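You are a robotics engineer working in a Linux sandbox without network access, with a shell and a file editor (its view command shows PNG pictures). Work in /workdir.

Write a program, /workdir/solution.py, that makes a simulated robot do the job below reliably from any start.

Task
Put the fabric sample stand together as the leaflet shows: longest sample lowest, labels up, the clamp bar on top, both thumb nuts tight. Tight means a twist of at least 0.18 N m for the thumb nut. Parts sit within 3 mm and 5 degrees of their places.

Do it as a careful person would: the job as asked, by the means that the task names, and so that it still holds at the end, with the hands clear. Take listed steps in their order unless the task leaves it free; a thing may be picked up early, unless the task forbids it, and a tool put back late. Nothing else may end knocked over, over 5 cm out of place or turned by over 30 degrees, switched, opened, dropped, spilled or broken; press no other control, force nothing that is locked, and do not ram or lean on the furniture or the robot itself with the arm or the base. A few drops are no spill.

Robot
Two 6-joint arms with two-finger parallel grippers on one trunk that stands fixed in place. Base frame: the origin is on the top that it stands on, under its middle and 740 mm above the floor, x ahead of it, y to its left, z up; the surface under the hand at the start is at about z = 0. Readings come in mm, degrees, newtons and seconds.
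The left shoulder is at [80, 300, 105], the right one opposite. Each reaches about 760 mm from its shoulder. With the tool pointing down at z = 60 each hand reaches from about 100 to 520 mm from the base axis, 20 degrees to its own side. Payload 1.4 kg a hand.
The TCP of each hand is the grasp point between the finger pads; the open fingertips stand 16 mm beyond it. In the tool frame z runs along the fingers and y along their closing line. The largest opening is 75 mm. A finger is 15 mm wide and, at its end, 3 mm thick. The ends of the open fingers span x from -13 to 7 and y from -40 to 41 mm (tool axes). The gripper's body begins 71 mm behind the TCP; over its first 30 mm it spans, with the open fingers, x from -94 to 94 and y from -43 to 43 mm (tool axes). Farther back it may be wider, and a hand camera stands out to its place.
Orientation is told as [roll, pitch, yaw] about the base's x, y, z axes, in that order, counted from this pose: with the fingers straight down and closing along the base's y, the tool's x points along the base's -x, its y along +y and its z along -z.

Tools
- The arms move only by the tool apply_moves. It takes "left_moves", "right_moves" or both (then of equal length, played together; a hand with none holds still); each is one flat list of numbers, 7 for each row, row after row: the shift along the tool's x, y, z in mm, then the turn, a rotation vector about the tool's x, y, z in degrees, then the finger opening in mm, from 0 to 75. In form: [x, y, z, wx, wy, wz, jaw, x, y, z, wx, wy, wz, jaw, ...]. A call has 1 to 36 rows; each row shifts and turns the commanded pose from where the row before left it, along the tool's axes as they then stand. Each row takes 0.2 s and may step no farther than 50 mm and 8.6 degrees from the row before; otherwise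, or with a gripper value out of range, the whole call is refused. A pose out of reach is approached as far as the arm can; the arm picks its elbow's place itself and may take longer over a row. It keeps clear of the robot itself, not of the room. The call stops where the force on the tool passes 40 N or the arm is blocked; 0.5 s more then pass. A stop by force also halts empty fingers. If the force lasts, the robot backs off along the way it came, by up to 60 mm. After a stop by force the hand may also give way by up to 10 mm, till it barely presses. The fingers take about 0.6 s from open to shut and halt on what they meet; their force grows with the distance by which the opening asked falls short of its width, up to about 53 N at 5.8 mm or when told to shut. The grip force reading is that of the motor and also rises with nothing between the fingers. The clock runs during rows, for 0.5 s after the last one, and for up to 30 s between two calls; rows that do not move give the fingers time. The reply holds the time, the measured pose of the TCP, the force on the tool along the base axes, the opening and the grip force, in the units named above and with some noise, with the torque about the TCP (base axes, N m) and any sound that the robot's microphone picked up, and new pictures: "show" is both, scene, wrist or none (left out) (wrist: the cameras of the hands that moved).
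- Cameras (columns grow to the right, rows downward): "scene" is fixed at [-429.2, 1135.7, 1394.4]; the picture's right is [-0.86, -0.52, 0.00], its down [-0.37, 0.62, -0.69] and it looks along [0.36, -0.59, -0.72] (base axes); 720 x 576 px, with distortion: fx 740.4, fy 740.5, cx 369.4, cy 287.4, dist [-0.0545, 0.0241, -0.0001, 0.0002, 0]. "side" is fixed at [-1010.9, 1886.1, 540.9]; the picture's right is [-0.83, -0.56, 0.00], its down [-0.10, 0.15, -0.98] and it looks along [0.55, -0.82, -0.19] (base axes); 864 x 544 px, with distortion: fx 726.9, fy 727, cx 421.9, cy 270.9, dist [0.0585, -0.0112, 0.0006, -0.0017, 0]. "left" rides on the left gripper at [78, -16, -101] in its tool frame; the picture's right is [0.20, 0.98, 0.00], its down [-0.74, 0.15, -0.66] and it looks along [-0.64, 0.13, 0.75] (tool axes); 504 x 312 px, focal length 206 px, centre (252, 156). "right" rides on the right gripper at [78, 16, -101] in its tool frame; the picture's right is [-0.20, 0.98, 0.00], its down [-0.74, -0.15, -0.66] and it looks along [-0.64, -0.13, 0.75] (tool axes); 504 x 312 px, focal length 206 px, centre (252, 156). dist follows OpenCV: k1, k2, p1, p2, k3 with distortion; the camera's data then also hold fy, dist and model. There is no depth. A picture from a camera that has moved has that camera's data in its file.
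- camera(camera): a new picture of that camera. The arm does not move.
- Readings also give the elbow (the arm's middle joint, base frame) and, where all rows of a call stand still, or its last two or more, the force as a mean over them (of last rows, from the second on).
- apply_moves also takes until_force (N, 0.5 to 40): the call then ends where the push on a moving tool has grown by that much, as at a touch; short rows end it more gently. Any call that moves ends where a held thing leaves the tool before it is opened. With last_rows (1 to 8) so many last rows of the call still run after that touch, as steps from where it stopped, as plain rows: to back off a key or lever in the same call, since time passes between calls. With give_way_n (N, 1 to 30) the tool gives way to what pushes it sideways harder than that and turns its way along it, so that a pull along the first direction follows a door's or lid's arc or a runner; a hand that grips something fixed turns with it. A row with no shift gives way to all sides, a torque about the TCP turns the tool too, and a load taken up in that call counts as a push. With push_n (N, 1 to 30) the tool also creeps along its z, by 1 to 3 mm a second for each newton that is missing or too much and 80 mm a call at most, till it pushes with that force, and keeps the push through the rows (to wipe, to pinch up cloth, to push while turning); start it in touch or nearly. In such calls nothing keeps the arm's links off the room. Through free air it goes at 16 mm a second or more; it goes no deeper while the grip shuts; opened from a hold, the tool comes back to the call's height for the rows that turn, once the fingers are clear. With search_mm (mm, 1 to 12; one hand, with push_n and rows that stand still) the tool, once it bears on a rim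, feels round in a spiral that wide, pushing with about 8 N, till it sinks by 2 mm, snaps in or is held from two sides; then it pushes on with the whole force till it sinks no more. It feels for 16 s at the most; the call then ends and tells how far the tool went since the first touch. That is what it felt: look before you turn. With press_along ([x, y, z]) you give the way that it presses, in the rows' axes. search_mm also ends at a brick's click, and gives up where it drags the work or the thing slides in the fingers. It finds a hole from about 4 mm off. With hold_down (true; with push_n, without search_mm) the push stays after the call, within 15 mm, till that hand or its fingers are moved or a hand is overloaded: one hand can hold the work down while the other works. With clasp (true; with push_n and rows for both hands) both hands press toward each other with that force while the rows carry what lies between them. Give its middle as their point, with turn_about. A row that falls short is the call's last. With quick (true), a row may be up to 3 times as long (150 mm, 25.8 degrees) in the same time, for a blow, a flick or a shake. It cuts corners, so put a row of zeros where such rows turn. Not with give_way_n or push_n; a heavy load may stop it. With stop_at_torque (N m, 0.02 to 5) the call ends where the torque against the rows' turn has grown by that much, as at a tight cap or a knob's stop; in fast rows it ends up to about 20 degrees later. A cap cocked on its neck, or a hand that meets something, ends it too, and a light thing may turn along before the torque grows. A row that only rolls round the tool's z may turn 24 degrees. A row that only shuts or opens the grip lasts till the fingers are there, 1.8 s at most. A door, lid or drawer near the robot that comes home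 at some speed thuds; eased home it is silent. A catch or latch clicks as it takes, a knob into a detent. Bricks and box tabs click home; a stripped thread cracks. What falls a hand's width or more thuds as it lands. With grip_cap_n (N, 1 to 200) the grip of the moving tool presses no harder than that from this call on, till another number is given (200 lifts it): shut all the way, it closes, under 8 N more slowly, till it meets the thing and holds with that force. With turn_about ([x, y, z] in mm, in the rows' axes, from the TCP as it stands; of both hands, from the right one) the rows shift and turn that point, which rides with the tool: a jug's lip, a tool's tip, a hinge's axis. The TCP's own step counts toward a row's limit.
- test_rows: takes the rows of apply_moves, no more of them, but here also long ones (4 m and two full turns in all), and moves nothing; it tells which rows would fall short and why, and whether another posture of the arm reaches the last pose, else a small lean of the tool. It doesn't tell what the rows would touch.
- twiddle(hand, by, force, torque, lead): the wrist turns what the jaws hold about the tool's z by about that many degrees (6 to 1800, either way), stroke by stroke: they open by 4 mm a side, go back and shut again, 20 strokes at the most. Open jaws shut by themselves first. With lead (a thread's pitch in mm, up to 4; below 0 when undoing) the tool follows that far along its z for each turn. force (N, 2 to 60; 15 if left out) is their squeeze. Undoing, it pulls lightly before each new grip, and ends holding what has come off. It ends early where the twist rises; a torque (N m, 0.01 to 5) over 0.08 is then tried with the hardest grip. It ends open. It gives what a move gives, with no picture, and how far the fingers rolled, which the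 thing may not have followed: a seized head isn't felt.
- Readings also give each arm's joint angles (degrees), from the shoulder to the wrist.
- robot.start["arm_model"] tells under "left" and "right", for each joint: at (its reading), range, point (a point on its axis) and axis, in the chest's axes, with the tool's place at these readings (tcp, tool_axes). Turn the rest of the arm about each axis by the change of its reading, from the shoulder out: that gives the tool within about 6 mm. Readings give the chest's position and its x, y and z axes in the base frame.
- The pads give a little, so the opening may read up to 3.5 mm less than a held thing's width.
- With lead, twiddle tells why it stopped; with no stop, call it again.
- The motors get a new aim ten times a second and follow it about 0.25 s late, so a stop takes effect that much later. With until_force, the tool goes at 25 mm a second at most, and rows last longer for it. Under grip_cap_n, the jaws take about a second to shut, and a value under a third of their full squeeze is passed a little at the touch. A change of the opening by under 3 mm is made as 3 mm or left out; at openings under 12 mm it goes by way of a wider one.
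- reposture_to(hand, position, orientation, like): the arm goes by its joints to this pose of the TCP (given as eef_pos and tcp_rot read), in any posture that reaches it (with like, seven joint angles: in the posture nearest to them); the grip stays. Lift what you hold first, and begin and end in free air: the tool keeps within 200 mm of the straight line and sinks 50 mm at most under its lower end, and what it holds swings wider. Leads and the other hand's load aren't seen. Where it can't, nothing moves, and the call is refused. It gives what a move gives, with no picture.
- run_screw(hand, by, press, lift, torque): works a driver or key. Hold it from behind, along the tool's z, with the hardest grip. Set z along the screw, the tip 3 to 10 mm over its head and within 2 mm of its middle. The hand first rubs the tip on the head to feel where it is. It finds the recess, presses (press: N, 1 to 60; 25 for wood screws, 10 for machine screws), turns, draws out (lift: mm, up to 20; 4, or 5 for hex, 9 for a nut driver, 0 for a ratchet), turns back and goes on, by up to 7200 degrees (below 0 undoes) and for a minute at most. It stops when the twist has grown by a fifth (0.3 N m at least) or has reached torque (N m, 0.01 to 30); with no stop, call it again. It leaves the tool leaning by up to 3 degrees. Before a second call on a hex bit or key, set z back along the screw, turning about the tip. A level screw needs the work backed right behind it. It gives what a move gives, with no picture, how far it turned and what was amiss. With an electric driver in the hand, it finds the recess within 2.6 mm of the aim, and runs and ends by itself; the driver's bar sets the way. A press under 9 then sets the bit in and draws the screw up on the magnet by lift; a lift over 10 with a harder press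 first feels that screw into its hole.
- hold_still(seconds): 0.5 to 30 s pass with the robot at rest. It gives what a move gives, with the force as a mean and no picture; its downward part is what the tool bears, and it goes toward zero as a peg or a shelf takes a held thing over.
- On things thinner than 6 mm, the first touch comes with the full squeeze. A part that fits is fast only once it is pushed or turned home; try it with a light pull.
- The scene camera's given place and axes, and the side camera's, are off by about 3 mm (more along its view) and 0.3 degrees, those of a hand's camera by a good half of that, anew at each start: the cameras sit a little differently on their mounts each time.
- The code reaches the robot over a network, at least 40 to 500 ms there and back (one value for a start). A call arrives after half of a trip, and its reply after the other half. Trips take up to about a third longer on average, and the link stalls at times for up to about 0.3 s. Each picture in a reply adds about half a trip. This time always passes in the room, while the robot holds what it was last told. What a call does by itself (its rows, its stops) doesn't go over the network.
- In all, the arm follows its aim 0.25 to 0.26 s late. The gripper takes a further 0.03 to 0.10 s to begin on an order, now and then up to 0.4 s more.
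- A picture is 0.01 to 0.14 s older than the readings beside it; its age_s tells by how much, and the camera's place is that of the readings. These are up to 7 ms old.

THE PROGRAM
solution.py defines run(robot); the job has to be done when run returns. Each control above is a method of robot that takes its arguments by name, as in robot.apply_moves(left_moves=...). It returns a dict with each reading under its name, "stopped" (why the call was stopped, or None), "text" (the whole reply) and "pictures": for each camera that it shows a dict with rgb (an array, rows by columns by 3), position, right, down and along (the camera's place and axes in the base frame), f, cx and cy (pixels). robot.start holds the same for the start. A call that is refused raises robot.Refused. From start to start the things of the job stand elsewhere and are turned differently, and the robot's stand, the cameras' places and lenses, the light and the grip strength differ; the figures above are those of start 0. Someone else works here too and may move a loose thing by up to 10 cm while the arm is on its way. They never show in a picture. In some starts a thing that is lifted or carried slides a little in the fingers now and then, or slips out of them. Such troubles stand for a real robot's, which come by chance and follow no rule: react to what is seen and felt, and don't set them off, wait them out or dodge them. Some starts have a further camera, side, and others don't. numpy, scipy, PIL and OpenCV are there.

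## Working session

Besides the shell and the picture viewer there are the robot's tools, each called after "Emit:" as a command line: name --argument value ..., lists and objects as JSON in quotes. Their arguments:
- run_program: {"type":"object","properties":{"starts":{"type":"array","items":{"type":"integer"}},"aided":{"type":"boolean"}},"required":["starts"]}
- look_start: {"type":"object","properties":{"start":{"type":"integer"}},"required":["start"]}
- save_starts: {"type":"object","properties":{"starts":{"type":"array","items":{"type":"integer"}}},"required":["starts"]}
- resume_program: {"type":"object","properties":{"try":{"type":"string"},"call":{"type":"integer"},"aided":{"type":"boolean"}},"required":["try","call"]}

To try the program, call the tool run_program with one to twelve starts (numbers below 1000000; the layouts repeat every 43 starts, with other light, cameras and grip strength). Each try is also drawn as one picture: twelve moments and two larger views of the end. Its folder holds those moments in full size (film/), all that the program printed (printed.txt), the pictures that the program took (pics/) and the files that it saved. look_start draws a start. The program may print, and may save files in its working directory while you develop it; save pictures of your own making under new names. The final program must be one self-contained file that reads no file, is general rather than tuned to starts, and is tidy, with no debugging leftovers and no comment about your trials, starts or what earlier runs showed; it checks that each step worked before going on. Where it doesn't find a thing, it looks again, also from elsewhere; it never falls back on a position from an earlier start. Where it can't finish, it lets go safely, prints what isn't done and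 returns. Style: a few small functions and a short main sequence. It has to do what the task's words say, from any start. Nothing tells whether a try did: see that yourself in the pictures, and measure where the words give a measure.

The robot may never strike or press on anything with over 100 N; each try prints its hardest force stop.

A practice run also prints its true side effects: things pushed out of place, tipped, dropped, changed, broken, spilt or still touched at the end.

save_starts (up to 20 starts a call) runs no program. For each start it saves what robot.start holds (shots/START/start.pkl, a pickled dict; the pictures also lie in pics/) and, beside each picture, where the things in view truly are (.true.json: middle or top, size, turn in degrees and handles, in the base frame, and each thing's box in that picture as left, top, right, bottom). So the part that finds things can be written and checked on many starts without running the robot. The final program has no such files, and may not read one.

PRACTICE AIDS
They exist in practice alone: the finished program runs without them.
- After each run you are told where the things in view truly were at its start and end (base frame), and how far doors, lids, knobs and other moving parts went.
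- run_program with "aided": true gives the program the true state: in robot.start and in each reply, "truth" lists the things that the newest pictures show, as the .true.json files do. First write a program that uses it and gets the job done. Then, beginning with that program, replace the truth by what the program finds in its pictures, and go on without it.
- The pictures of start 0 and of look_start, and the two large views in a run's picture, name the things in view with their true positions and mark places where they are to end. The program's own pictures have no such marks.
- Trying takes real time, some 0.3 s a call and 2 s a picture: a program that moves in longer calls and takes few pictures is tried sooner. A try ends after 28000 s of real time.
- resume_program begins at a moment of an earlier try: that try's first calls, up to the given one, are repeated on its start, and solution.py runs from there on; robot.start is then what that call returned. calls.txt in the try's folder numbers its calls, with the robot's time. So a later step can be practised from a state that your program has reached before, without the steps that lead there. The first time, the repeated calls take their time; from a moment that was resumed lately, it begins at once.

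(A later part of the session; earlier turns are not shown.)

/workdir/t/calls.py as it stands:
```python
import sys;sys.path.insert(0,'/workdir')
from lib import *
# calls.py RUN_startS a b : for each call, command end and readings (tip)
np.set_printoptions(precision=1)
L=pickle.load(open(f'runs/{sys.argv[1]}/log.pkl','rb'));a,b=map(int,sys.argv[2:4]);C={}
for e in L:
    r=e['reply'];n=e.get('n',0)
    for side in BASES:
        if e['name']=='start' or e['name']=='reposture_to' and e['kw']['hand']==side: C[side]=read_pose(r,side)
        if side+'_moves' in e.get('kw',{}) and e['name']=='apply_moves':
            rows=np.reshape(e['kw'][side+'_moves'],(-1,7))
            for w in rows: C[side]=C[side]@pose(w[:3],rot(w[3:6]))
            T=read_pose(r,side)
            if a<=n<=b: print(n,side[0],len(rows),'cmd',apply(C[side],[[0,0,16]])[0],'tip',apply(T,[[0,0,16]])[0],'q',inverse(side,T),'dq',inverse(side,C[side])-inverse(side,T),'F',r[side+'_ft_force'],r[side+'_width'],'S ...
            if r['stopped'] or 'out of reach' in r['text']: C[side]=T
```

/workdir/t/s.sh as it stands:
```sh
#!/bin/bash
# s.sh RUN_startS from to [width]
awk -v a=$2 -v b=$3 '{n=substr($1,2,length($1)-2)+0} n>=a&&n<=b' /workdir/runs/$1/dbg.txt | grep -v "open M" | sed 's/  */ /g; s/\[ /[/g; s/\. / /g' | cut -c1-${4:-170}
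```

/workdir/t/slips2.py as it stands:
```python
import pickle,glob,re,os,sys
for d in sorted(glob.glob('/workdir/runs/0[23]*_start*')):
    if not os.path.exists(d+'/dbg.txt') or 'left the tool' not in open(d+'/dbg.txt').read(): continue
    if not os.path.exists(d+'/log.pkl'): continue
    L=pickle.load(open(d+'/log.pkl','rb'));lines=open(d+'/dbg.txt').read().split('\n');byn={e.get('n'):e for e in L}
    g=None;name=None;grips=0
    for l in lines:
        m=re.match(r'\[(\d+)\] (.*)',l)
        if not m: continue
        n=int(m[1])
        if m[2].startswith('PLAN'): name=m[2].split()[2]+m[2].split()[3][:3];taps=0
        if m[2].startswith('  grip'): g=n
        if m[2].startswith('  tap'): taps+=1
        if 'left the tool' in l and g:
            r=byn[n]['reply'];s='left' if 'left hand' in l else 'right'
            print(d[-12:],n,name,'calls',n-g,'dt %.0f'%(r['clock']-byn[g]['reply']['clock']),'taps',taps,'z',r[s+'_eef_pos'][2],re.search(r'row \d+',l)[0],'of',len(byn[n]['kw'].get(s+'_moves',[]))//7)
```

Emit:
run_program --starts '[520,487,488,489,490,491,492,493,494,495,496,502]' --aided true

```text
start 520: the program ran to its end; ended at 1315 s after 671 calls; force stops 0; side effects: none; picture: runs/038_start520/film.png
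truly, at the start (base frame, mm): fabric sample middle [292.0, -218.0, 4.0], turned -89.0 degrees; fabric sample middle [136.0, 149.0, 4.0], turned 79.0 degrees; fabric sample middle [258.0, 335.0, 4.0], turned -90.0 degrees; fabric sample middle [388.0, -83.0, 4.0], turned -97.0 degrees; fabric sample middle [329.0, 253.0, 4.0], turned -95.0 degrees; fabric sample middle [325.0, -292.0, 4.0], turned -95.0 degrees; fabric sample middle [331.0, -396.0, 4.0], turned 93.0 degrees; clamp bar middle [95.0, -54.0, 5.0], turned -1.0 degrees; thumb nut middle [330.0, 145.0, 9.0], turned -65.0 degrees; thumb nut middle [384.0, 406.0, 9.0], turned 31.0 degrees; sample stand foot middle [315.0, 20.0, 49.0], turned -90.0 degrees; sample stand leaflet middle [605.0, 20.0, 133.0], turned -91.0 degrees
truly, at the end (base frame, mm): fabric sample middle [313.0, 21.0, 24.0], turned -89.0 degrees; fabric sample middle [323.0, 22.0, 32.0], turned -89.0 degrees; fabric sample middle [335.0, 21.0, 40.0], turned -89.0 degrees; fabric sample middle [344.0, 22.0, 48.0], turned -89.0 degrees; fabric sample middle [356.0, 22.0, 56.0], turned -89.0 degrees; fabric sample middle [365.0, 22.0, 64.0], turned -89.0 degrees; fabric sample middle [377.0, 23.0, 72.0], turned -89.0 degrees; clamp bar middle [387.0, 22.0, 81.0], turned 92.0 degrees; thumb nut middle [358.0, 22.0, 94.0], turned -136.0 degrees; thumb nut middle [416.0, 22.0, 94.0], turned -78.0 degrees
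The stand is put together and both thumb nuts are tight.

start 487: the program ran to its end; ended at 1227 s after 698 calls; force stops 0; side effects: none; picture: runs/038_start487/film.png
truly, at the start (base frame, mm): fabric sample middle [353.0, -576.0, 4.0], turned 169.0 degrees; fabric sample middle [133.0, -122.0, 4.0], turned 23.0 degrees; fabric sample middle [341.0, 235.0, 4.0], turned -59.0 degrees; fabric sample middle [423.0, -354.0, 4.0], turned -74.0 degrees; fabric sample middle [382.0, -3.0, 4.0], turned 74.0 degrees; fabric sample middle [484.0, -621.0, 4.0], turned -139.0 degrees; fabric sample middle [125.0, -422.0, 4.0], turned -8.0 degrees; clamp bar middle [213.0, -298.0, 5.0], turned 74.0 degrees; thumb nut middle [447.0, 94.0, 9.0], turned 107.0 degrees; thumb nut middle [249.0, 123.0, 9.0], turned -81.0 degrees; model tree middle [340.0, 620.0, 32.0], turned -90.0 degrees; model trunk middle [475.0, 620.0, 16.0], turned -90.0 degrees; model armchair middle [255.0, 620.0, 26.0], turned -90.0 degrees; sample stand foot middle [365.0, -180.0, 49.0], turned -90.0 degrees
truly, at the end (base frame, mm): fabric sample middle [361.0, -179.0, 24.0], turned -89.0 degrees; fabric sample middle [372.0, -178.0, 32.0], turned -89.0 degrees; fabric sample middle [382.0, -178.0, 40.0], turned -89.0 degrees; fabric sample middle [392.0, -178.0, 48.0], turned -89.0 degrees; fabric sample middle [403.0, -178.0, 56.0], turned -89.0 degrees; fabric sample middle [413.0, -178.0, 64.0], turned -89.0 degrees; fabric sample middle [424.0, -178.0, 72.0], turned -89.0 degrees; clamp bar middle [434.0, -178.0, 81.0], turned 92.0 degrees; thumb nut middle [406.0, -178.0, 94.0], turned 40.0 degrees; thumb nut middle [464.0, -177.0, 94.0], turned -162.0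 degrees; model armchair middle [255.0, 620.0, 26.0], turned -90.0 degrees; model tree middle [340.0, 620.0, 32.0], turned -90.0 degrees; sample stand foot middle [364.0, -178.0, 49.0], turned -89.0 degrees; model trunk middle [475.0, 620.0, 16.0], turned -90.0 degrees; model lamp stand middle [410.0, 775.0, 49.0], turned -90.0 degrees; model sideboard middle [475.0, 750.0, 35.0], turned -90.0 degrees
the teal sample has been moved
the fingers didn't get down beside the green sample
the right arm was stopped
The stand is put together and both thumb nuts are tight.

start 488: the program ran to its end; ended at 1082 s after 614 calls; force stops 0; side effects: none; picture: runs/038_start488/film.png
truly, at the start (base frame, mm): fabric sample middle [376.0, -164.0, 4.0], turned -88.0 degrees; fabric sample middle [313.0, 192.0, 4.0], turned -100.0 degrees; fabric sample middle [455.0, 440.0, 4.0], turned -75.0 degrees; fabric sample middle [469.0, -60.0, 4.0], turned -97.0 degrees; fabric sample middle [467.0, 325.0, 4.0], turned -82.0 degrees; fabric sample middle [447.0, -254.0, 4.0], turned -96.0 degrees; fabric sample middle [428.0, -373.0, 4.0], turned -68.0 degrees; clamp bar middle [247.0, -278.0, 5.0], turned -120.0 degrees; thumb nut middle [237.0, 284.0, 9.0], turned 124.0 degrees; thumb nut middle [531.0, 208.0, 9.0], turned -164.0 degrees; sample stand foot middle [365.0, 70.0, 49.0], turned -90.0 degrees; sample stand leaflet middle [684.0, 102.0, 133.0], turned -92.0 degrees
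truly, at the end (base frame, mm): fabric sample middle [363.0, 70.0, 24.0], turned -89.0 degrees; fabric sample middle [374.0, 71.0, 32.0], turned -89.0 degrees; fabric sample middle [385.0, 71.0, 40.0], turned -89.0 degrees; fabric sample middle [394.0, 71.0, 48.0], turned -89.0 degrees; fabric sample middle [404.0, 71.0, 56.0], turned -89.0 degrees; fabric sample middle [415.0, 72.0, 64.0], turned -90.0 degrees; fabric sample middle [426.0, 72.0, 72.0], turned -90.0 degrees; clamp bar middle [437.0, 71.0, 81.0], turned 91.0 degrees; thumb nut middle [466.0, 71.0, 94.0], turned 111.0 degrees; thumb nut middle [408.0, 71.0, 94.0], turned 125.0 degrees; model armchair middle [255.0, 870.0, 26.0], turned -90.0 degrees; sample stand foot middle [366.0, 71.0, 49.0], turned -90.0 degrees
The stand is put together and both thumb nuts are tight.

start 489: the program ran to its end; ended at 1331 s after 639 calls; force stops 0; side effects: none; picture: runs/038_start489/film.png
truly, at the start (base frame, mm): fabric sample middle [350.0, -400.0, 4.0], turned -98.0 degrees; fabric sample middle [391.0, -15.0, 4.0], turned -43.0 degrees; fabric sample middle [228.0, 156.0, 4.0], turned -89.0 degrees; fabric sample middle [414.0, -301.0, 4.0], turned -91.0 degrees; fabric sample middle [416.0, 236.0, 4.0], turned -5.0 degrees; fabric sample middle [377.0, -588.0, 4.0], turned 98.0 degrees; fabric sample middle [126.0, -477.0, 4.0], turned 60.0 degrees; clamp bar middle [243.0, -297.0, 5.0], turned 116.0 degrees; thumb nut middle [251.0, 21.0, 9.0], turned -175.0 degrees; thumb nut middle [551.0, 73.0, 9.0], turned 148.0 degrees; sample stand foot middle [365.0, -180.0, 49.0], turned -90.0 degrees; sample stand leaflet middle [656.0, -250.0, 133.0], turned -99.0 degrees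; model tree middle [340.0, 620.0, 32.0], turned -90.0 degrees; model trunk middle [475.0, 620.0, 16.0], turned -90.0 degrees; model armchair middle [255.0, 620.0, 26.0], turned -90.0 degrees; model side table middle [340.0, 705.0, 23.0], turned -90.0 degrees
truly, at the end (base frame, mm): fabric sample middle [361.0, -180.0, 24.0], turned -88.0 degrees; fabric sample middle [371.0, -179.0, 32.0], turned -88.0 degrees; fabric sample middle [382.0, -179.0, 40.0], turned -88.0 degrees; fabric sample middle [393.0, -178.0, 48.0], turned -89.0 degrees; fabric sample middle [404.0, -178.0, 56.0], turned -89.0 degrees; fabric sample middle [414.0, -178.0, 64.0], turned -89.0 degrees; fabric sample middle [423.0, -178.0, 72.0], turned -89.0 degrees; clamp bar middle [436.0, -178.0, 81.0], turned 91.0 degrees; thumb nut middle [464.0, -177.0, 94.0], turned 97.0 degrees; thumb nut middle [406.0, -178.0, 94.0], turned 76.0 degrees; model armchair middle [255.0, 620.0, 26.0], turned -90.0 degrees; model tree middle [340.0, 620.0, 32.0], turned -90.0 degrees; model side table middle [340.0, 705.0, 23.0], turned -90.0 degrees; model coffee table middle [255.0, 755.0, 20.0], turned -90.0 degrees; model trunk middle [475.0, 620.0, 16.0], turned -90.0 degrees; sample stand foot middle [364.0, -179.0, 49.0], turned -89.0 degrees
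The stand is put together and both thumb nuts are tight.

start 490: the program ran to its end; ended at 1205 s after 645 calls; force stops 0; side effects: none; picture: runs/038_start490/film.png
truly, at the start (base frame, mm): fabric sample middle [315.0, -393.0, 4.0], turned -95.0 degrees; fabric sample middle [375.0, -30.0, 4.0], turned -92.0 degrees; fabric sample middle [474.0, 186.0, 4.0], turned 90.0 degrees; fabric sample middle [425.0, -292.0, 4.0], turned 99.0 degrees; fabric sample middle [357.0, 76.0, 4.0], turned 75.0 degrees; fabric sample middle [353.0, -603.0, 4.0], turned -12.0 degrees; fabric sample middle [134.0, -483.0, 4.0], turned -93.0 degrees; clamp bar middle [549.0, -553.0, 5.0], turned 98.0 degrees; thumb nut middle [530.0, -52.0, 9.0], turned 168.0 degrees; thumb nut middle [377.0, -94.0, 9.0], turned -122.0 degrees; sample stand foot middle [365.0, -180.0, 49.0], turned -90.0 degrees; sample stand leaflet middle [685.0, -179.0, 133.0], turned -90.0 degrees; model trunk middle [475.0, 620.0, 16.0], turned -90.0 degrees
truly, at the end (base frame, mm): fabric sample middle [362.0, -180.0, 24.0], turned -89.0 degrees; fabric sample middle [372.0, -180.0, 32.0], turned -89.0 degrees; fabric sample middle [382.0, -179.0, 40.0], turned -89.0 degrees; fabric sample middle [393.0, -179.0, 48.0], turned -89.0 degrees; fabric sample middle [403.0, -179.0, 56.0], turned -89.0 degrees; fabric sample middle [414.0, -178.0, 64.0], turned -89.0 degrees; fabric sample middle [424.0, -178.0, 72.0], turned -89.0 degrees; clamp bar middle [436.0, -178.0, 81.0], turned 92.0 degrees; thumb nut middle [406.0, -178.0, 94.0], turned 93.0 degrees; thumb nut middle [464.0, -177.0, 94.0], turned 163.0 degrees; sample stand foot middle [364.0, -178.0, 49.0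], turned -89.0 degrees
The stand is put together and both thumb nuts are tight.

start 491: the program ran to its end; ended at 1308 s after 726 calls; force stops 0; side effects: none; picture: runs/038_start491/film.png
truly, at the start (base frame, mm): fabric sample middle [577.0, -300.0, 4.0], turned -43.0 degrees; fabric sample middle [335.0, 10.0, 4.0], turned -34.0 degrees; fabric sample middle [191.0, 181.0, 4.0], turned 107.0 degrees; fabric sample middle [528.0, -171.0, 4.0], turned -51.0 degrees; fabric sample middle [264.0, 79.0, 4.0], turned -40.0 degrees; fabric sample middle [771.0, -252.0, 4.0], turned 117.0 degrees; fabric sample middle [349.0, -549.0, 4.0], turned -20.0 degrees; clamp bar middle [254.0, -346.0, 5.0], turned -159.0 degrees; thumb nut middle [148.0, -143.0, 9.0], turned 100.0 degrees; thumb nut middle [175.0, -42.0, 9.0], turned -142.0 degrees; sample stand foot middle [385.0, -152.0, 49.0], turned -45.0 degrees; sample stand leaflet middle [561.0, 125.0, 133.0], turned -44.0 degrees
truly, at the end (base frame, mm): fabric sample middle [384.0, -152.0, 24.0], turned -43.0 degrees; fabric sample middle [391.0, -144.0, 32.0], turned -44.0 degrees; fabric sample middle [398.0, -136.0, 40.0], turned -44.0 degrees; fabric sample middle [404.0, -129.0, 48.0], turned -44.0 degrees; fabric sample middle [412.0, -122.0, 56.0], turned -44.0 degrees; fabric sample middle [419.0, -114.0, 64.0], turned -44.0 degrees; fabric sample middle [426.0, -106.0, 72.0], turned -44.0 degrees; clamp bar middle [435.0, -98.0, 81.0], turned -43.0 degrees; thumb nut middle [455.0, -77.0, 94.0], turned 87.0 degrees; thumb nut middle [414.0, -119.0, 94.0], turned 123.0 degrees; model trunk middle [-103.0, 491.0, 16.0], turned -45.0 degrees; sample stand foot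 middle [385.0, -149.0, 49.0], turned -44.0 degrees; model fireplace wall middle [-126.0, 616.0, 58.0], turned -45.0 degrees; sample stand leaflet middle [561.0, 125.0, 133.0], turned -44.0 degrees
the red sample isn't where it was
the first thumb nut isn't where it was
The stand is put together and both thumb nuts are tight.

start 492: the program ran to its end; ended at 1554 s after 776 calls; force stops 0; side effects: none; picture: runs/038_start492/film.png
truly, at the start (base frame, mm): fabric sample middle [270.0, -218.0, 4.0], turned -91.0 degrees; fabric sample middle [373.0, 150.0, 4.0], turned 93.0 degrees; fabric sample middle [417.0, 442.0, 4.0], turned 107.0 degrees; fabric sample middle [383.0, -117.0, 4.0], turned -94.0 degrees; fabric sample middle [419.0, 302.0, 4.0], turned -77.0 degrees; fabric sample middle [599.0, -359.0, 4.0], turned 120.0 degrees; fabric sample middle [201.0, -374.0, 4.0], turned -13.0 degrees; clamp bar middle [119.0, -99.0, 5.0], turned -127.0 degrees; thumb nut middle [294.0, 301.0, 9.0], turned -12.0 degrees; thumb nut middle [550.0, 291.0, 9.0], turned 30.0 degrees; sample stand foot middle [365.0, 20.0, 49.0], turned -90.0 degrees; sample stand leaflet middle [679.0, 20.0, 133.0], turned -90.0 degrees
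truly, at the end (base frame, mm): fabric sample middle [362.0, 21.0, 24.0], turned -90.0 degrees; fabric sample middle [373.0, 21.0, 32.0], turned -90.0 degrees; fabric sample middle [383.0, 21.0, 40.0], turned -90.0 degrees; fabric sample middle [394.0, 21.0, 48.0], turned -90.0 degrees; fabric sample middle [405.0, 21.0, 56.0], turned -90.0 degrees; fabric sample middle [416.0, 21.0, 64.0], turned -89.0 degrees; fabric sample middle [426.0, 21.0, 72.0], turned -89.0 degrees; clamp bar middle [437.0, 21.0, 81.0], turned 91.0 degrees; thumb nut middle [466.0, 22.0, 94.0], turned -14.0 degrees; thumb nut middle [408.0, 21.0, 94.0], turned -72.0 degrees
the right arm was stopped
the navy sample isn't where it was
the left arm was stopped
the left arm was stopped
the right arm was stopped
The stand is put together and both thumb nuts are tight.

start 493: the program ran to its end; ended at 1241 s after 716 calls; force stops 0; side effects: none; picture: runs/038_start493/film.png
truly, at the start (base frame, mm): fabric sample middle [410.0, -121.0, 4.0], turned -94.0 degrees; fabric sample middle [310.0, 231.0, 4.0], turned -101.0 degrees; fabric sample middle [138.0, 470.0, 4.0], turned -86.0 degrees; fabric sample middle [456.0, 3.0, 4.0], turned -82.0 degrees; fabric sample middle [510.0, 362.0, 4.0], turned -22.0 degrees; fabric sample middle [445.0, -200.0, 4.0], turned -90.0 degrees; fabric sample middle [519.0, -297.0, 4.0], turned -84.0 degrees; clamp bar middle [177.0, -141.0, 5.0], turned 126.0 degrees; thumb nut middle [298.0, 351.0, 9.0], turned -42.0 degrees; thumb nut middle [411.0, 380.0, 9.0], turned -60.0 degrees; sample stand foot middle [365.0, 120.0, 49.0], turned -90.0 degrees; sample stand leaflet middle [686.0, 107.0, 133.0], turned -90.0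 degrees
truly, at the end (base frame, mm): fabric sample middle [364.0, 122.0, 24.0], turned -88.0 degrees; fabric sample middle [375.0, 122.0, 32.0], turned -89.0 degrees; fabric sample middle [385.0, 123.0, 40.0], turned -89.0 degrees; fabric sample middle [395.0, 123.0, 48.0], turned -89.0 degrees; fabric sample middle [405.0, 123.0, 56.0], turned -88.0 degrees; fabric sample middle [416.0, 123.0, 64.0], turned -88.0 degrees; fabric sample middle [427.0, 123.0, 72.0], turned -88.0 degrees; clamp bar middle [438.0, 124.0, 81.0], turned -88.0 degrees; thumb nut middle [466.0, 124.0, 94.0], turned -123.0 degrees; thumb nut middle [409.0, 123.0, 94.0], turned -149.0 degrees; sample stand foot middle [367.0, 122.0, 49.0], turned -89.0 degrees
the navy sample isn't where it was
the clamp bar has been moved
the left arm was stopped
The stand is put together and both thumb nuts are tight.

start 494: the program ran to its end; ended at 1224 s after 695 calls; force stops 0; side effects: none; picture: runs/038_start494/film.png
truly, at the start (base frame, mm): fabric sample middle [353.0, -274.0, 4.0], turned -88.0 degrees; fabric sample middle [235.0, 129.0, 4.0], turned 87.0 degrees; fabric sample middle [257.0, 354.0, 4.0], turned 86.0 degrees; fabric sample middle [419.0, -173.0, 4.0], turned -111.0 degrees; fabric sample middle [456.0, 325.0, 4.0], turned -164.0 degrees; fabric sample middle [233.0, -415.0, 4.0], turned -133.0 degrees; fabric sample middle [508.0, -399.0, 4.0], turned 121.0 degrees; clamp bar middle [223.0, -156.0, 5.0], turned -50.0 degrees; thumb nut middle [148.0, 225.0, 9.0], turned 89.0 degrees; thumb nut middle [452.0, 122.0, 9.0], turned -57.0 degrees; sample stand foot middle [315.0, -30.0, 49.0], turned -90.0 degrees; sample stand leaflet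 middle [632.0, -4.0, 133.0], turned -90.0 degrees
truly, at the end (base frame, mm): fabric sample middle [311.0, -29.0, 24.0], turned -89.0 degrees; fabric sample middle [322.0, -29.0, 32.0], turned -89.0 degrees; fabric sample middle [333.0, -29.0, 40.0], turned -89.0 degrees; fabric sample middle [343.0, -29.0, 48.0], turned -89.0 degrees; fabric sample middle [354.0, -28.0, 56.0], turned -89.0 degrees; fabric sample middle [363.0, -28.0, 64.0], turned -89.0 degrees; fabric sample middle [374.0, -28.0, 72.0], turned -88.0 degrees; clamp bar middle [386.0, -27.0, 81.0], turned -89.0 degrees; thumb nut middle [357.0, -28.0, 94.0], turned 11.0 degrees; thumb nut middle [415.0, -28.0, 94.0], turned -111.0 degrees; model armchair middle [205.0, 770.0, 26.0], turned -90.0 degrees; model tree middle [290.0, 770.0, 32.0], turned -90.0 degrees; model trunk middle [425.0, 770.0, 16.0], turned -90.0 degrees
the right arm was stopped
the second thumb nut doesn't show in the hand as it should
The stand is put together and both thumb nuts are tight.

start 495: the program ran to its end; ended at 1391 s after 722 calls; force stops 0; side effects: none; picture: runs/038_start495/film.png
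truly, at the start (base frame, mm): fabric sample middle [315.0, -418.0, 4.0], turned -78.0 degrees; fabric sample middle [326.0, -56.0, 4.0], turned 83.0 degrees; fabric sample middle [167.0, 62.0, 4.0], turned 109.0 degrees; fabric sample middle [414.0, -301.0, 4.0], turned 79.0 degrees; fabric sample middle [422.0, 85.0, 4.0], turned -82.0 degrees; fabric sample middle [521.0, -565.0, 4.0], turned 138.0 degrees; fabric sample middle [246.0, -608.0, 4.0], turned -119.0 degrees; clamp bar middle [238.0, -312.0, 5.0], turned -81.0 degrees; thumb nut middle [148.0, -74.0, 9.0], turned -166.0 degrees; thumb nut middle [490.0, -93.0, 9.0], turned -127.0 degrees; sample stand foot middle [365.0, -180.0, 49.0], turned -90.0 degrees; sample stand leaflet middle [670.0, -216.0, 133.0], turned -95.0 degrees; model trunk middle [475.0, 620.0, 16.0], turned -90.0 degrees
truly, at the end (base frame, mm): fabric sample middle [361.0, -178.0, 24.0], turned -90.0 degrees; fabric sample middle [371.0, -179.0, 32.0], turned -89.0 degrees; fabric sample middle [382.0, -180.0, 40.0], turned -88.0 degrees; fabric sample middle [392.0, -178.0, 48.0], turned -89.0 degrees; fabric sample middle [403.0, -178.0, 56.0], turned -89.0 degrees; fabric sample middle [414.0, -179.0, 64.0], turned -89.0 degrees; fabric sample middle [423.0, -178.0, 72.0], turned -89.0 degrees; clamp bar middle [435.0, -178.0, 81.0], turned -89.0 degrees; thumb nut middle [464.0, -178.0, 94.0], turned 99.0 degrees; thumb nut middle [406.0, -178.0, 94.0], turned -141.0 degrees; model trunk middle [475.0, 620.0, 16.0], turned -90.0 degrees; sample stand foot middle [364.0, -179.0, 49.0], turned -90.0 degrees
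the right arm was stopped
the beige sample has been moved
the right arm was stopped
the right arm was stopped
The stand is put together and both thumb nuts are tight.

start 496: the program ran to its end; ended at 1173 s after 619 calls; force stops 0; side effects: none; picture: runs/038_start496/film.png
truly, at the start (base frame, mm): fabric sample middle [373.0, -315.0, 4.0], turned -84.0 degrees; fabric sample middle [416.0, 76.0, 4.0], turned -85.0 degrees; fabric sample middle [355.0, 222.0, 4.0], turned 78.0 degrees; fabric sample middle [445.0, -230.0, 4.0], turned -91.0 degrees; fabric sample middle [424.0, 341.0, 4.0], turned -72.0 degrees; fabric sample middle [520.0, -448.0, 4.0], turned -167.0 degrees; fabric sample middle [394.0, -435.0, 4.0], turned -88.0 degrees; clamp bar middle [259.0, -185.0, 5.0], turned -104.0 degrees; thumb nut middle [174.0, -100.0, 9.0], turned 30.0 degrees; thumb nut middle [503.0, -167.0, 9.0], turned 99.0 degrees; sample stand foot middle [365.0, -80.0, 49.0], turned -90.0 degrees; sample stand leaflet middle [681.0, -57.0, 133.0], turned -89.0 degrees; model tree middle [340.0, 720.0, 32.0], turned -90.0 degrees; model trunk middle [475.0, 720.0, 16.0], turned -90.0 degrees
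truly, at the end (base frame, mm): fabric sample middle [360.0, -79.0, 24.0], turned -89.0 degrees; fabric sample middle [370.0, -79.0, 32.0], turned -89.0 degrees; fabric sample middle [381.0, -79.0, 40.0], turned -89.0 degrees; fabric sample middle [391.0, -79.0, 48.0], turned -90.0 degrees; fabric sample middle [403.0, -79.0, 56.0], turned -88.0 degrees; fabric sample middle [412.0, -79.0, 64.0], turned -89.0 degrees; fabric sample middle [423.0, -79.0, 72.0], turned -89.0 degrees; clamp bar middle [435.0, -79.0, 81.0], turned -89.0 degrees; thumb nut middle [463.0, -78.0, 94.0], turned -72.0 degrees; thumb nut middle [405.0, -78.0, 94.0], turned 45.0 degrees; model tree middle [340.0, 720.0, 32.0], turned -90.0 degrees; sample stand foot middle [363.0, -79.0, 49.0], turned -90.0 degrees
The stand is put together and both thumb nuts are tight.

start 502: the program ran to its end; ended at 1474 s after 771 calls; force stops 0; side effects: none; picture: runs/038_start502/film.png
truly, at the start (base frame, mm): fabric sample middle [269.0, -49.0, 4.0], turned 88.0 degrees; fabric sample middle [293.0, 278.0, 4.0], turned -98.0 degrees; fabric sample middle [154.0, 599.0, 4.0], turned 91.0 degrees; fabric sample middle [339.0, 51.0, 4.0], turned -107.0 degrees; fabric sample middle [224.0, 436.0, 4.0], turned -68.0 degrees; fabric sample middle [481.0, -151.0, 4.0], turned -39.0 degrees; fabric sample middle [328.0, -176.0, 4.0], turned 166.0 degrees; clamp bar middle [68.0, -114.0, 5.0], turned 34.0 degrees; thumb nut middle [482.0, 295.0, 9.0], turned -102.0 degrees; thumb nut middle [430.0, 444.0, 9.0], turned -101.0 degrees; sample stand foot middle [315.0, 170.0, 49.0], turned -90.0 degrees; sample stand leaflet middle [626.0, 185.0, 133.0], turned -89.0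 degrees
truly, at the end (base frame, mm): fabric sample middle [313.0, 172.0, 24.0], turned -89.0 degrees; fabric sample middle [324.0, 171.0, 32.0], turned -88.0 degrees; fabric sample middle [335.0, 172.0, 40.0], turned -89.0 degrees; fabric sample middle [346.0, 172.0, 48.0], turned -89.0 degrees; fabric sample middle [355.0, 172.0, 56.0], turned -89.0 degrees; fabric sample middle [367.0, 172.0, 64.0], turned -89.0 degrees; fabric sample middle [376.0, 173.0, 72.0], turned -89.0 degrees; clamp bar middle [387.0, 173.0, 81.0], turned 92.0 degrees; thumb nut middle [417.0, 173.0, 94.0], turned -170.0 degrees; thumb nut middle [359.0, 172.0, 94.0], turned 154.0 degrees; sample stand foot middle [317.0, 172.0, 49.0], turned -89.0 degrees
the fingers didn't get down beside the grey sample
the grey sample has been moved
The stand is put together and both thumb nuts are tight.
```

```bash
cd /workdir; cp -r src src_bak_1900; for d in runs/038_*; do echo "== $d"; grep -E "STOP|TROUBLE|ROUTE|REPLACE" $d/dbg.txt | sed 's/  */ /g' | cut -c1-200; done; python3 t/slips2.py | grep -E "start(48[7-9]|49|50|52)"
```

```text
== runs/038_start487
[45] REPLACE teal sample [17.4 70.5 3.6 -1.9 -0.1 -1. ]
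[45] TROUBLE the teal sample has been moved
[76] TROUBLE the fingers didn't get down beside the green sample
[191] STOP stopped in row 7 (right hand): the held thing left the tool; the commanded pose is now the measured one right joints allow a turn about the tool's z of: [110.0, -130.0] stopped in row 7 (ri
[191] TROUBLE the right arm was stopped
[227] ROUTE tight 5 -20 ends [-19.8 25.6]
== runs/038_start488
== runs/038_start489
[9] REPLACE first thumb nut [-298.1 -50. -2.1 0.2 0. -0. ]
[10] REPLACE foot [34.3 1.3 1. -0.4 -0.3 0.2]
== runs/038_start490
== runs/038_start491
[150] TROUBLE the red sample isn't where it was
[200] REPLACE grey sample [ 1.2 24.9 4.6 6.3 4. 176.8]
[275] TROUBLE the first thumb nut isn't where it was
== runs/038_start492
[35] STOP stopped in row 6 (right hand): the held thing left the tool; the commanded pose is now the measured one right joints allow a turn about the tool's z of: [70.0, -170.0] stopped in row 6 (righ
[35] TROUBLE the right arm was stopped
[43] REPLACE navy sample [ 37.7 4.6 -42.9 3.5 1.1 2.1]
[47] TROUBLE the navy sample isn't where it was
[66] STOP stopped in row 5 (left hand): the held thing left the tool; the commanded pose is now the measured one left joints allow a turn about the tool's z of: [170.0, -70.0] stopped in row 5 (left h
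[66] TROUBLE the left arm was stopped
[298] STOP stopped in row 16 (left hand): the held thing left the tool; the commanded pose is now the measured one left joints allow a turn about the tool's z of: [150.0, -80.0] stopped in row 16 (lef
[298] TROUBLE the left arm was stopped
[344] STOP stopped in row 7 (right hand): the held thing left the tool; the commanded pose is now the measured one right joints allow a turn about the tool's z of: [190.0, -60.0] stopped in row 7 (rig
[344] TROUBLE the right arm was stopped
[359] ROUTE tight 3 -7 ends [-7. 30.]
== runs/038_start493
[9] REPLACE clamp bar [ 1.2 31.5 0.7 2. 0.4 -70.9]
[22] TROUBLE the navy sample isn't where it was
[230] REPLACE clamp bar [ 1.6 -34.4 -0.7 0.3 -0.6 71.3]
[230] TROUBLE the clamp bar has been moved
[436] STOP None left hand out of reach, approached as far as the arm can: row 1 (row 1: the arm can't take that pose from this posture; short by 0.0 mm and 3.0 degrees) left joints allow a turn about 
[436] TROUBLE the left arm was stopped
== runs/038_start494
[35] STOP stopped in row 7 (right hand): the held thing left the tool; the commanded pose is now the measured one right joints allow a turn about the tool's z of: [120.0, -120.0] stopped in row 7 (rig
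[35] TROUBLE the right arm was stopped
[485] TROUBLE the second thumb nut doesn't show in the hand as it should
[489] TROUBLE the second thumb nut doesn't show in the hand as it should
== runs/038_start495
[75] STOP stopped in row 5 (right hand): the held thing left the tool; the commanded pose is now the measured one right joints allow a turn about the tool's z of: [100.0, -140.0] stopped in row 5 (rig
[75] TROUBLE the right arm was stopped
[210] TROUBLE the beige sample has been moved
[258] STOP stopped in row 4 (right hand): the held thing left the tool; the commanded pose is now the measured one right joints allow a turn about the tool's z of: [150.0, -90.0] stopped in row 4 (rig
[258] TROUBLE the right arm was stopped
[295] STOP stopped in row 7 (right hand): the held thing left the tool; the commanded pose is now the measured one right joints allow a turn about the tool's z of: [120.0, -120.0] stopped in row 7 (ri
[295] TROUBLE the right arm was stopped
== runs/038_start496
== runs/038_start502
[274] TROUBLE the fingers didn't get down beside the grey sample
[280] REPLACE grey sample [-26.2 68.1 -2.1 -0.5 -0.5 1.5]
[280] TROUBLE the grey sample has been moved
[322] ROUTE tight 1 -5 ends [-4.8 1. ]
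[593] ROUTE tight 5 -4 ends [-4.2 12. ]
== runs/038_start520
[75] ROUTE tight 4 -9 ends [-6.6 30. ]
038_start487 191 beigesam calls 2 dt 2 taps 0 z 71.0 row 7 of 7
038_start492 35 navysam calls 9 dt 16 taps 1 z 127.4 row 6 of 6
038_start492 66 navysam calls 7 dt 13 taps 0 z 118.7 row 5 of 6
038_start492 298 greysam calls 3 dt 7 taps 0 z 136.5 row 16 of 17
038_start492 344 clampbar calls 3 dt 5 taps 0 z 151.6 row 7 of 25
038_start494 35 navysam calls 2 dt 2 taps 0 z 52.1 row 7 of 7
038_start495 75 tealsam calls 5 dt 7 taps 0 z 134.9 row 5 of 5
038_start495 258 greysam calls 3 dt 4 taps 0 z 81.2 row 4 of 12
038_start495 295 clampbar calls 3 dt 4 taps 0 z 55.3 row 7 of 7
```

```bash
cd /workdir; bash t/s.sh 038_start492 25 90 200
```

```text
[26] grip 48.8 57.1 tip [293 -217.9 2.5] F [-3.3, -0.8, 12.9] M [-0.07, 0.27, -0.06]
[27] held d [-0.1 -0.7 -0.9 0.1 -0.1 -0.2] [51 1.] holes 2 tip [23.4 0.9 3 ] load [269 -218.5 -0.9 -0.8] [([270.0, -219.0, 4.0], -91.0, 0)]
[30] obs right dcam 1.3 0.2 foot teal beig | lost 
[33] tap [-0.1 6 ] [-0.3 5.2 0.7] hov z 10.6 rot [-0.8 0.7 0.1] F [-2.6, -1.7, 3.5]
[35] STOP stopped in row 6 (right hand): the held thing left the tool; the commanded pose is now the measured one right joints allow a turn about the tool's z of: [70.0, -170.0] stopped in row 6 (righ
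[35] TROUBLE the right arm was stopped
[42] obs left dcam 2.4 0.2 foot? navy teal yell red seco | lost 
[43] REPLACE navy sample [37.7 4.6 -42.9 3.5 1.1 2.1]
[43] obs scene dcam 0.1 0.0 foot navy teal gree yell red beig grey? clam firs | lost 
[43] PLAN t=196 navy sample [384.7 35.8 41.6 1.7] ('mount', 'left', 0.7, array([37.7, 0 , 0 , 180 ]), 20, array([-3 , 0 , 19.8, 0 ]))
[45] obs left dcam 0.9 0.1 foot navy? teal gree yell red seco | lost 
[47] obs left dcam 0.1 0.1 foot navy? teal yell red seco | lost 
[47] TROUBLE the navy sample isn't where it was
[51] obs left dcam 0.3 0.2 foot navy teal yell red seco | lost 
[52] obs scene dcam 0.1 0.0 foot navy teal gree yell red beig grey? clam firs | lost 
[52] PLAN t=267 navy sample [370.8 19.9 70.7 -0.9] ('mount', 'left', 0.8, array([25.1, 0 , 0 , 180 ]), 20, array([-3 , 0 , 19.8, 0 ]))
[54] obs left dcam 0.3 0.1 foot navy teal gree yell red seco | lost 
[56] obs left dcam 1.2 0.1 foot navy teal gree yell red beig seco | lost 
[57] over [0 -1.5 15.7 -0.1 -0.1 -0.1] [366 20.6 71.7 -0.2] [([363.0, 20.0, 77.0], -89.0, 13)]
[59] grip 49.4 57.2 tip [391.9 19.4 72.1] F [-1.5, -1.1, 1.0] M [0.03, 0.03, -0.01]
[60] held d [-0.3 0.4 2.3 0.1 0.5 0.3] [45 0.8] holes 1 tip [25.1 -0.7 -4.6] load [365.8 20.1 74 0.1] [([363.0, 20.0, 77.0], -89.0, 13)]
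[63] obs left dcam 1.1 0.2 foot gree yell red seco | lost 
[66] STOP stopped in row 5 (left hand): the held thing left the tool; the commanded pose is now the measured one left joints allow a turn about the tool's z of: [170.0, -70.0] stopped in row 5 (left h
[66] TROUBLE the left arm was stopped
[71] obs left dcam 0.2 0.1 foot navy teal yell red seco | lost 
[72] obs scene dcam 0.1 0.0 foot navy teal gree yell red beig grey? clam firs | lost 
[72] PLAN t=320 navy sample [375.3 42.3 20.7 19 ] ('mount', 'right', 3.6, array([0., 0., 0., 180.]), 33, array([-3 , 0 , 19.8, 0 ]))
[76] obs right dcam 4.6 0.3 foot navy teal gree yell red seco | lost 
[78] obs right dcam 1.4 0.2 foot navy teal gree yell red seco? | lost 
[79] over [0.3 -0.6 15.1 0.1 0.1 0 ] [376 41.6 19.2 19.9] [([376.0, 41.0, 24.0], -70.0, 0)]
[81] grip 49.1 57.4 tip [374.4 49.2 21.7] F [0.1, 0.6, 3.7] M [-0.14, 0.14, -0.01]
[82] held d [-0.4 -0.6 -0.4 -0 -0.4 1.3] [56 0.7] holes 2 tip [1.1 0.6 2.7] load [373 48.4 18.8 21.2] [([372.0, 48.0, 24.0], -68.0, 1)]
[85] obs right dcam 0.9 0.2 foot teal beig | lost 
[90] tap [0 6.] [0.6 5.2 -0.8] hov z 9.3 rot [-1.3 0.6 -0 ] F [-1.7, -0.7, 2.6]
```

```bash
cd /workdir; export OMP_NUM_THREADS=1 OPENBLAS_NUM_THREADS=1; bash t/s.sh 038_start493 428 446 260; python3 t/calls.py 038_start493 430 440; echo; bash t/s.sh 038_start494 478 510 200
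```

```text
[431] grip 25.5 56.1 tip [463 122.4 91.4] F [-1.7, 2.4, 0.0] M [-0.22, 0.04, -0.07]
[436] STOP None left hand out of reach, approached as far as the arm can: row 1 (row 1: the arm can't take that pose from this posture; short by 0.0 mm and 3.0 degrees) left joints allow a turn about the tool's z of: [70.0, -160.0]
[436] TROUBLE the left arm was stopped
[440] obs left dcam 0.2 0.1 foot? clam? seco | lost 
[442] grip 25.5 55.6 tip [465.5 122.6 91.7] F [0.3, 1.2, 2.7] M [-0.08, -0.02, 0.01]
430 l 15 cmd [465.4 119.7  86.1] tip [465.3 119.6  89.9] q [-25.   34.   63.9  69.8  12.2  45.9] dq [-0.3  1.4 -1.4  1.4  1.   1.3] F [-2.2, 1.8, -1.0] 43.5 
431 l 3 cmd [465.4 119.7  86.1] tip [465.1 119.6  90.4] q [-25.   34.5  63.1  70.7  12.4  46.9] dq [-0.3  1.  -0.6  0.5  0.8  0.3] F [-1.7, 2.4, 0.0] 25.5 
432 l 4 cmd [464.4 114.2  90.9] tip [464.1 119.6  90.7] q [-24.3  36.5  59.8  71.6   6.5  25.7] dq [-0.1  0.  -0.1 -0.7 -2.  -2.9] F [0.9, 1.9, -4.0] 25.5 
433 l 3 cmd [464.1 113.9  90.9] tip [463.6 120.5  90.9] q [-24.3  36.4  59.9  70.7   1.6   2.9] dq [-0.3 -0.1  0.2 -0.9 -1.5 -1.8] F [1.3, 0.1, 2.6] 25.5 
434 l 3 cmd [461.1 114.7  82.8] tip [463.3 121.4  90.1] q [-24.5  36.8  59.4  71.7  -2.8 -17.9] dq [-0.5  1.6 -1.   0.8 -1.7 -2.8] F [-3.5, 3.0, 0.1] 25.5 
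435 l 3 cmd [460.6 114.7  82.8] tip [463.9 122.4  90.1] q [-24.6  37.5  58.   74.7  -6.7 -39.9] dq [-0.6  1.4 -0.7  0.8 -1.6 -2.9] F [-1.7, 1.9, 3.4] 25.5 
436 l 3 cmd [460.6 114.7  82.8] tip [464.1 123.4  90.9] q [-24.5  37.5  57.8  75.   -6.8 -41. ] dq [-0.7  1.4 -0.5  0.5 -1.6 -1.8] F [0.3, -0.3, -0.3] 43.5 SHORT
437 l 5 cmd [463.4 118.7 127.7] tip [461.8 113.7 113.8] q [-25.8  33.   60.2  72.6  -6.8 -40.7] dq [ 0.9 -0.9 -1.7  1.5 -0.7 -1. ] F [2.4, -0.5, 0.8] 43.5 
439 l 19 cmd [467.2 123.  115.8] tip [464.8 118.4 116.4] q [-24.   34.1  57.8  75.    9.4  45.8] dq [ 0.5  0.7 -1.   0.8  0.6  0.7] F [-2.1, 1.3, -1.3] 43.5 

[478] obs right dcam 0.6 0.1 seco | lost 
[479] over [1.5 0.4 28 0.4 -0.3 -0 ] [145.6 226.4 0 -0 ] [([148.0, 225.0, 9.0], 89.0, 0), ([416.0, -28.0, 94.0], -111.0, 0)]
[481] grip 25.6 55.4 tip [144.3 228.2 4.8] F [0.7, 0.1, 3.5] M [-0.06, 0.04, 0.0]
[482] held d [0.2 0.1 0.4 0 -0 -0 ] [17 0.6] holes 0 tip [-1.1 1.3 4.4] load [145.9 226.9 0.4 -0 ] [([150.0, 227.0, 9.0], 89.0, 1), ([416.0, -28.0, 94.0], -111.0, 0)]
[485] HELD-BAD d [3 0.2 1.7 0.4 -2.6 0 ] [16 0.2] holes 0 tip [1.1 -0.6 2.7] load [354.3 76.7 109.5 -90.2] [([356.0, 75.0, 110.0], 0.0, 1), ([416.0, -28.0, 94.0], -111.0, 0)]
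[485] TROUBLE the second thumb nut doesn't show in the hand as it should
[489] HELD-BAD d [-0.9 -0.6 3.3 -0.5 -7.1 -0 ] [14 0.4] holes 0 tip [-2.1 1.6 0.8] load [263.8 147.1 36.1 0.3] [([265.0, 147.0, 33.0], 90.0, 1), ([416.0, -28.0, 94.0], -111.0, 0)]
[489] TROUBLE the second thumb nut doesn't show in the hand as it should
[491] let go [262.6 150.7 6.8 0.1] [262.6 150.7 6.8 0.1] [([266.0, 150.0, 9.0], 90.0, 0), ([416.0, -28.0, 94.0], -111.0, 0)]
[495] obs right dcam 0.4 0.1 seco | lost 
[497] obs right dcam 0.8 0.1 seco | lost 
[499] obs right dcam 0.1 0.0 foot? clam seco | lost 
[499] ATTITUDE 3 (array([262.9, 151.8, 8.3]), array([0., 0., 10.])) [([266.0, 150.0, 9.0], 90.0, 0), ([416.0, -28.0, 94.0], -111.0, 0)]
[499] PLAN t=1429 second thumb nut [262.9 151.8 0 0 ] ('mount', 'right', 0.1, array([0.4, 0.6, 0 , -120 ]), 15, array([42 , 0 , 91.5, -15 ]))
[501] obs right dcam 0.2 0.0 seco | lost 
[503] obs right dcam 0.2 0.0 seco | lost 
[504] over [1.2 1 24.1 0 0.2 0 ] [263 150.8 0 0 ] [([266.0, 150.0, 9.0], 90.0, 0), ([416.0, -28.0, 94.0], -111.0, 0)]
[506] grip 26.0 54.9 tip [263.4 152.4 3.6] F [1.0, 3.2, 2.1] M [-0.07, 0.03, -0.03]
[507] held d [0.6 -0.1 0.7 0 -0 0 ] [17 1.] holes 0 tip [0.3 0.7 3.2] load [263.1 151.5 0.7 0 ] [([267.0, 150.0, 9.0], 90.0, 0), ([416.0, -28.0, 94.0], -111.0, 0)]
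[510] obs right dcam 0.7 0.3 foot clam? | lost 
```

```bash
cd /workdir; export OMP_NUM_THREADS=1 OPENBLAS_NUM_THREADS=1; cat x/exp_drop.py; cat t/drops.py; cat t/fall.py; cat t/fallset.py
```

```text
import os
RNG=np.random.default_rng(int(os.getcwd().split('start')[-1]))
BUDGET={};FUSE=[None];LIMIT=3300
_take=take
def take(arm,part,grasp):
    left=BUDGET.setdefault(part.name,1 if part.kind=="nut" else int(RNG.random()<0.4))
    FUSE[0]=int(RNG.integers(3,30)) if left else None
    _take(arm,part,grasp)
_play=Arm.play
def play(arm,aims,step=45.0,rest=1):
    if arm.part and FUSE[0] is not None:
        rows=arm.spaced(np.clip([*aims,*[aims[-1]]*rest],-JOINT_ENDS,JOINT_ENDS),step)
        if len(rows)>FUSE[0]:
            k,FUSE[0]=FUSE[0],None;BUDGET[arm.part.name]-=1
            _play(arm,rows[:max(k,1)],step,0)
            if arm.part.kind=='nut' and arm.tool[2,3]>110 and RNG.random()<0.8:
                _play(arm,[arm.aim+[0,0,0,-RNG.uniform(0,30),RNG.uniform(-50,50),0]])
            R.say('DROP',arm.part.name,xyz(arm.load))
            arm.jaw=70.;_play(arm,[arm.aim],rest=3);arm.jaw=0.
            R.say('   fell',true_of(arm.part));R.troubles-=1
            arm.reply=dict(arm.reply);arm.reply[arm.side+'_width']=0.;arm.jaw=70.
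            raise Trouble('dropped '+arm.part.name[:5])
        FUSE[0]-=len(rows)
    _play(arm,aims,step,rest)
Arm.play=play
def tighten(arm,nut):
    nut.tight=True;R.say('SKIP tighten',true_of(nut))
import re,glob,sys,numpy as np
obs=0;num=lambda s:[float(x) for x in re.findall(r'-?\d+\.?\d*',s)]
for d in sorted(glob.glob(f'/workdir/runs/{sys.argv[1]}_start*')):
    for l in open(d+'/dbg.txt'):
        if 'LEAFLET' in l: foot=num(l.split('foot')[1]);a=np.radians(foot[3]);rel=lambda p:np.round([(p[0]-foot[0])*np.cos(a)+(p[1]-foot[1])*np.sin(a),-(p[0]-foot[0])*np.sin(a)+(p[1]-foot[1])*np.cos(a),p[2]]).astype(int).tolist()
        if 'PLAN' in l and 'None' not in l: src=num(l.split('[')[2].split(']')[0]);act=re.search(r"\('(\w+)', '(\w+)'",l).groups();obs=0
        if ' held' in l and 'HELD' not in l and obs==0: obs=1
        elif 'obs' in l and obs: obs+=1
        if 'DROP' in l: p=num(l.split('[')[2]);nm=l.split()[2];o=obs;n=l.split()[0]
        if 'fell' in l and nm not in('first','second'):
            T=eval(l.split('fell')[1])
            print(d[-3:],n,nm,act,'from',rel(src),'drop',rel(p),'after look' if o>1 else '','->',T and (rel(T[0][0]),T[0][2]))
import sys;sys.path.insert(0,'/workdir')
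from lib import *
import lib
S=pickle.load(open('/workdir/t/fallset.pkl','rb'));half=int(sys.argv[1]);old=len(sys.argv)>2
if old:
    src=open('/workdir/src_bak_1600/g_find.py').read();exec(src[src.index('def find('):src.index('def locate(')])
cnt={};res=[]
for j,(f,i,c,yaw,tilt,cam,where) in enumerate(S):
    key=(f[14:26],i,tuple(c));cnt[key]=cnt.get(key,0)+1
    if cnt[key]>5 or j%2!=half or tilt>150: continue
    if tilt<3 and c[2]<6 and cnt[key]>2: continue
    w,v,_=load_view(f);p=w.parts[i];hide_robot(w,v);t0=time.time()
    F=find(w,v,p,[(o.size,w.frame(o)) for o in w.on('stand')]);dt=time.time()-t0
    if F is None: print(f[14:26],f[-8:-4],i,cam[0],c,tilt,'None %.1fs'%dt);continue
    m=p.middle(F);px=norm(np.diff(v.project(np.array([m,c],float))[0],axis=0))*v.project(m)[1]/v.picture['f']
    e=wrap(heading(F[:3,0])-yaw-90);tl=np.degrees(np.arccos(F[2,2]))
    print(f[14:26],f[-8:-4],i,cam[0],c,tilt,'lat %.0f 3d %.0f yaw %.0f tilt %.0f'%(px,norm(m-c),e,tl),np.round(support(v,p,F,[]),2),'%.1fs'%dt,'BAD' if px>9 or abs(e)>12 else '')
import sys;sys.path.insert(0,'/workdir')
from lib import *
import re
out=[]
for d in sorted(glob.glob('/workdir/runs/03[1-9]_start*')):
    if not os.path.exists(d+'/log.pkl'): continue
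    txt=open(d+'/dbg.txt').read()
    if 'DROP' not in txt and 'left the tool' not in txt: continue
    L={e.get('n'):e for e in pickle.load(open(d+'/log.pkl','rb'))};cnt={}
    for f in sorted(glob.glob(d+'/o0*.pkl')):
        n=int(f[-8:-4]);x=pickle.load(open(f,'rb'))
        for i,p in enumerate(x['parts']):
            if p.get('fallen') and p['kind']!='nut' and p['where']!='hand':
                T=[t for t in L[n]['reply'].get('truth',[]) if t['size'][1]==p['size'][0]]
                if not T: continue
                t=T[0];key=(i,tuple(t['centre']));cnt[key]=cnt.get(key,0)+1
                if cnt[key]<=8: out.append((f,i,t['centre'],t['yaw'],t['tilt'],x['view']['name'],p['where']))
pickle.dump(out,open('/workdir/t/fallset.pkl','wb'))
from collections import Counter
for k,v in Counter((o[0][14:26],o[1],tuple(o[2]),o[3],o[4]) for o in out).items():
    if k[4]>2 or k[2][2]>6: print(k,v)
print(len(out),len({(o[0][14:26],o[1],tuple(o[2])) for o in out}))
```

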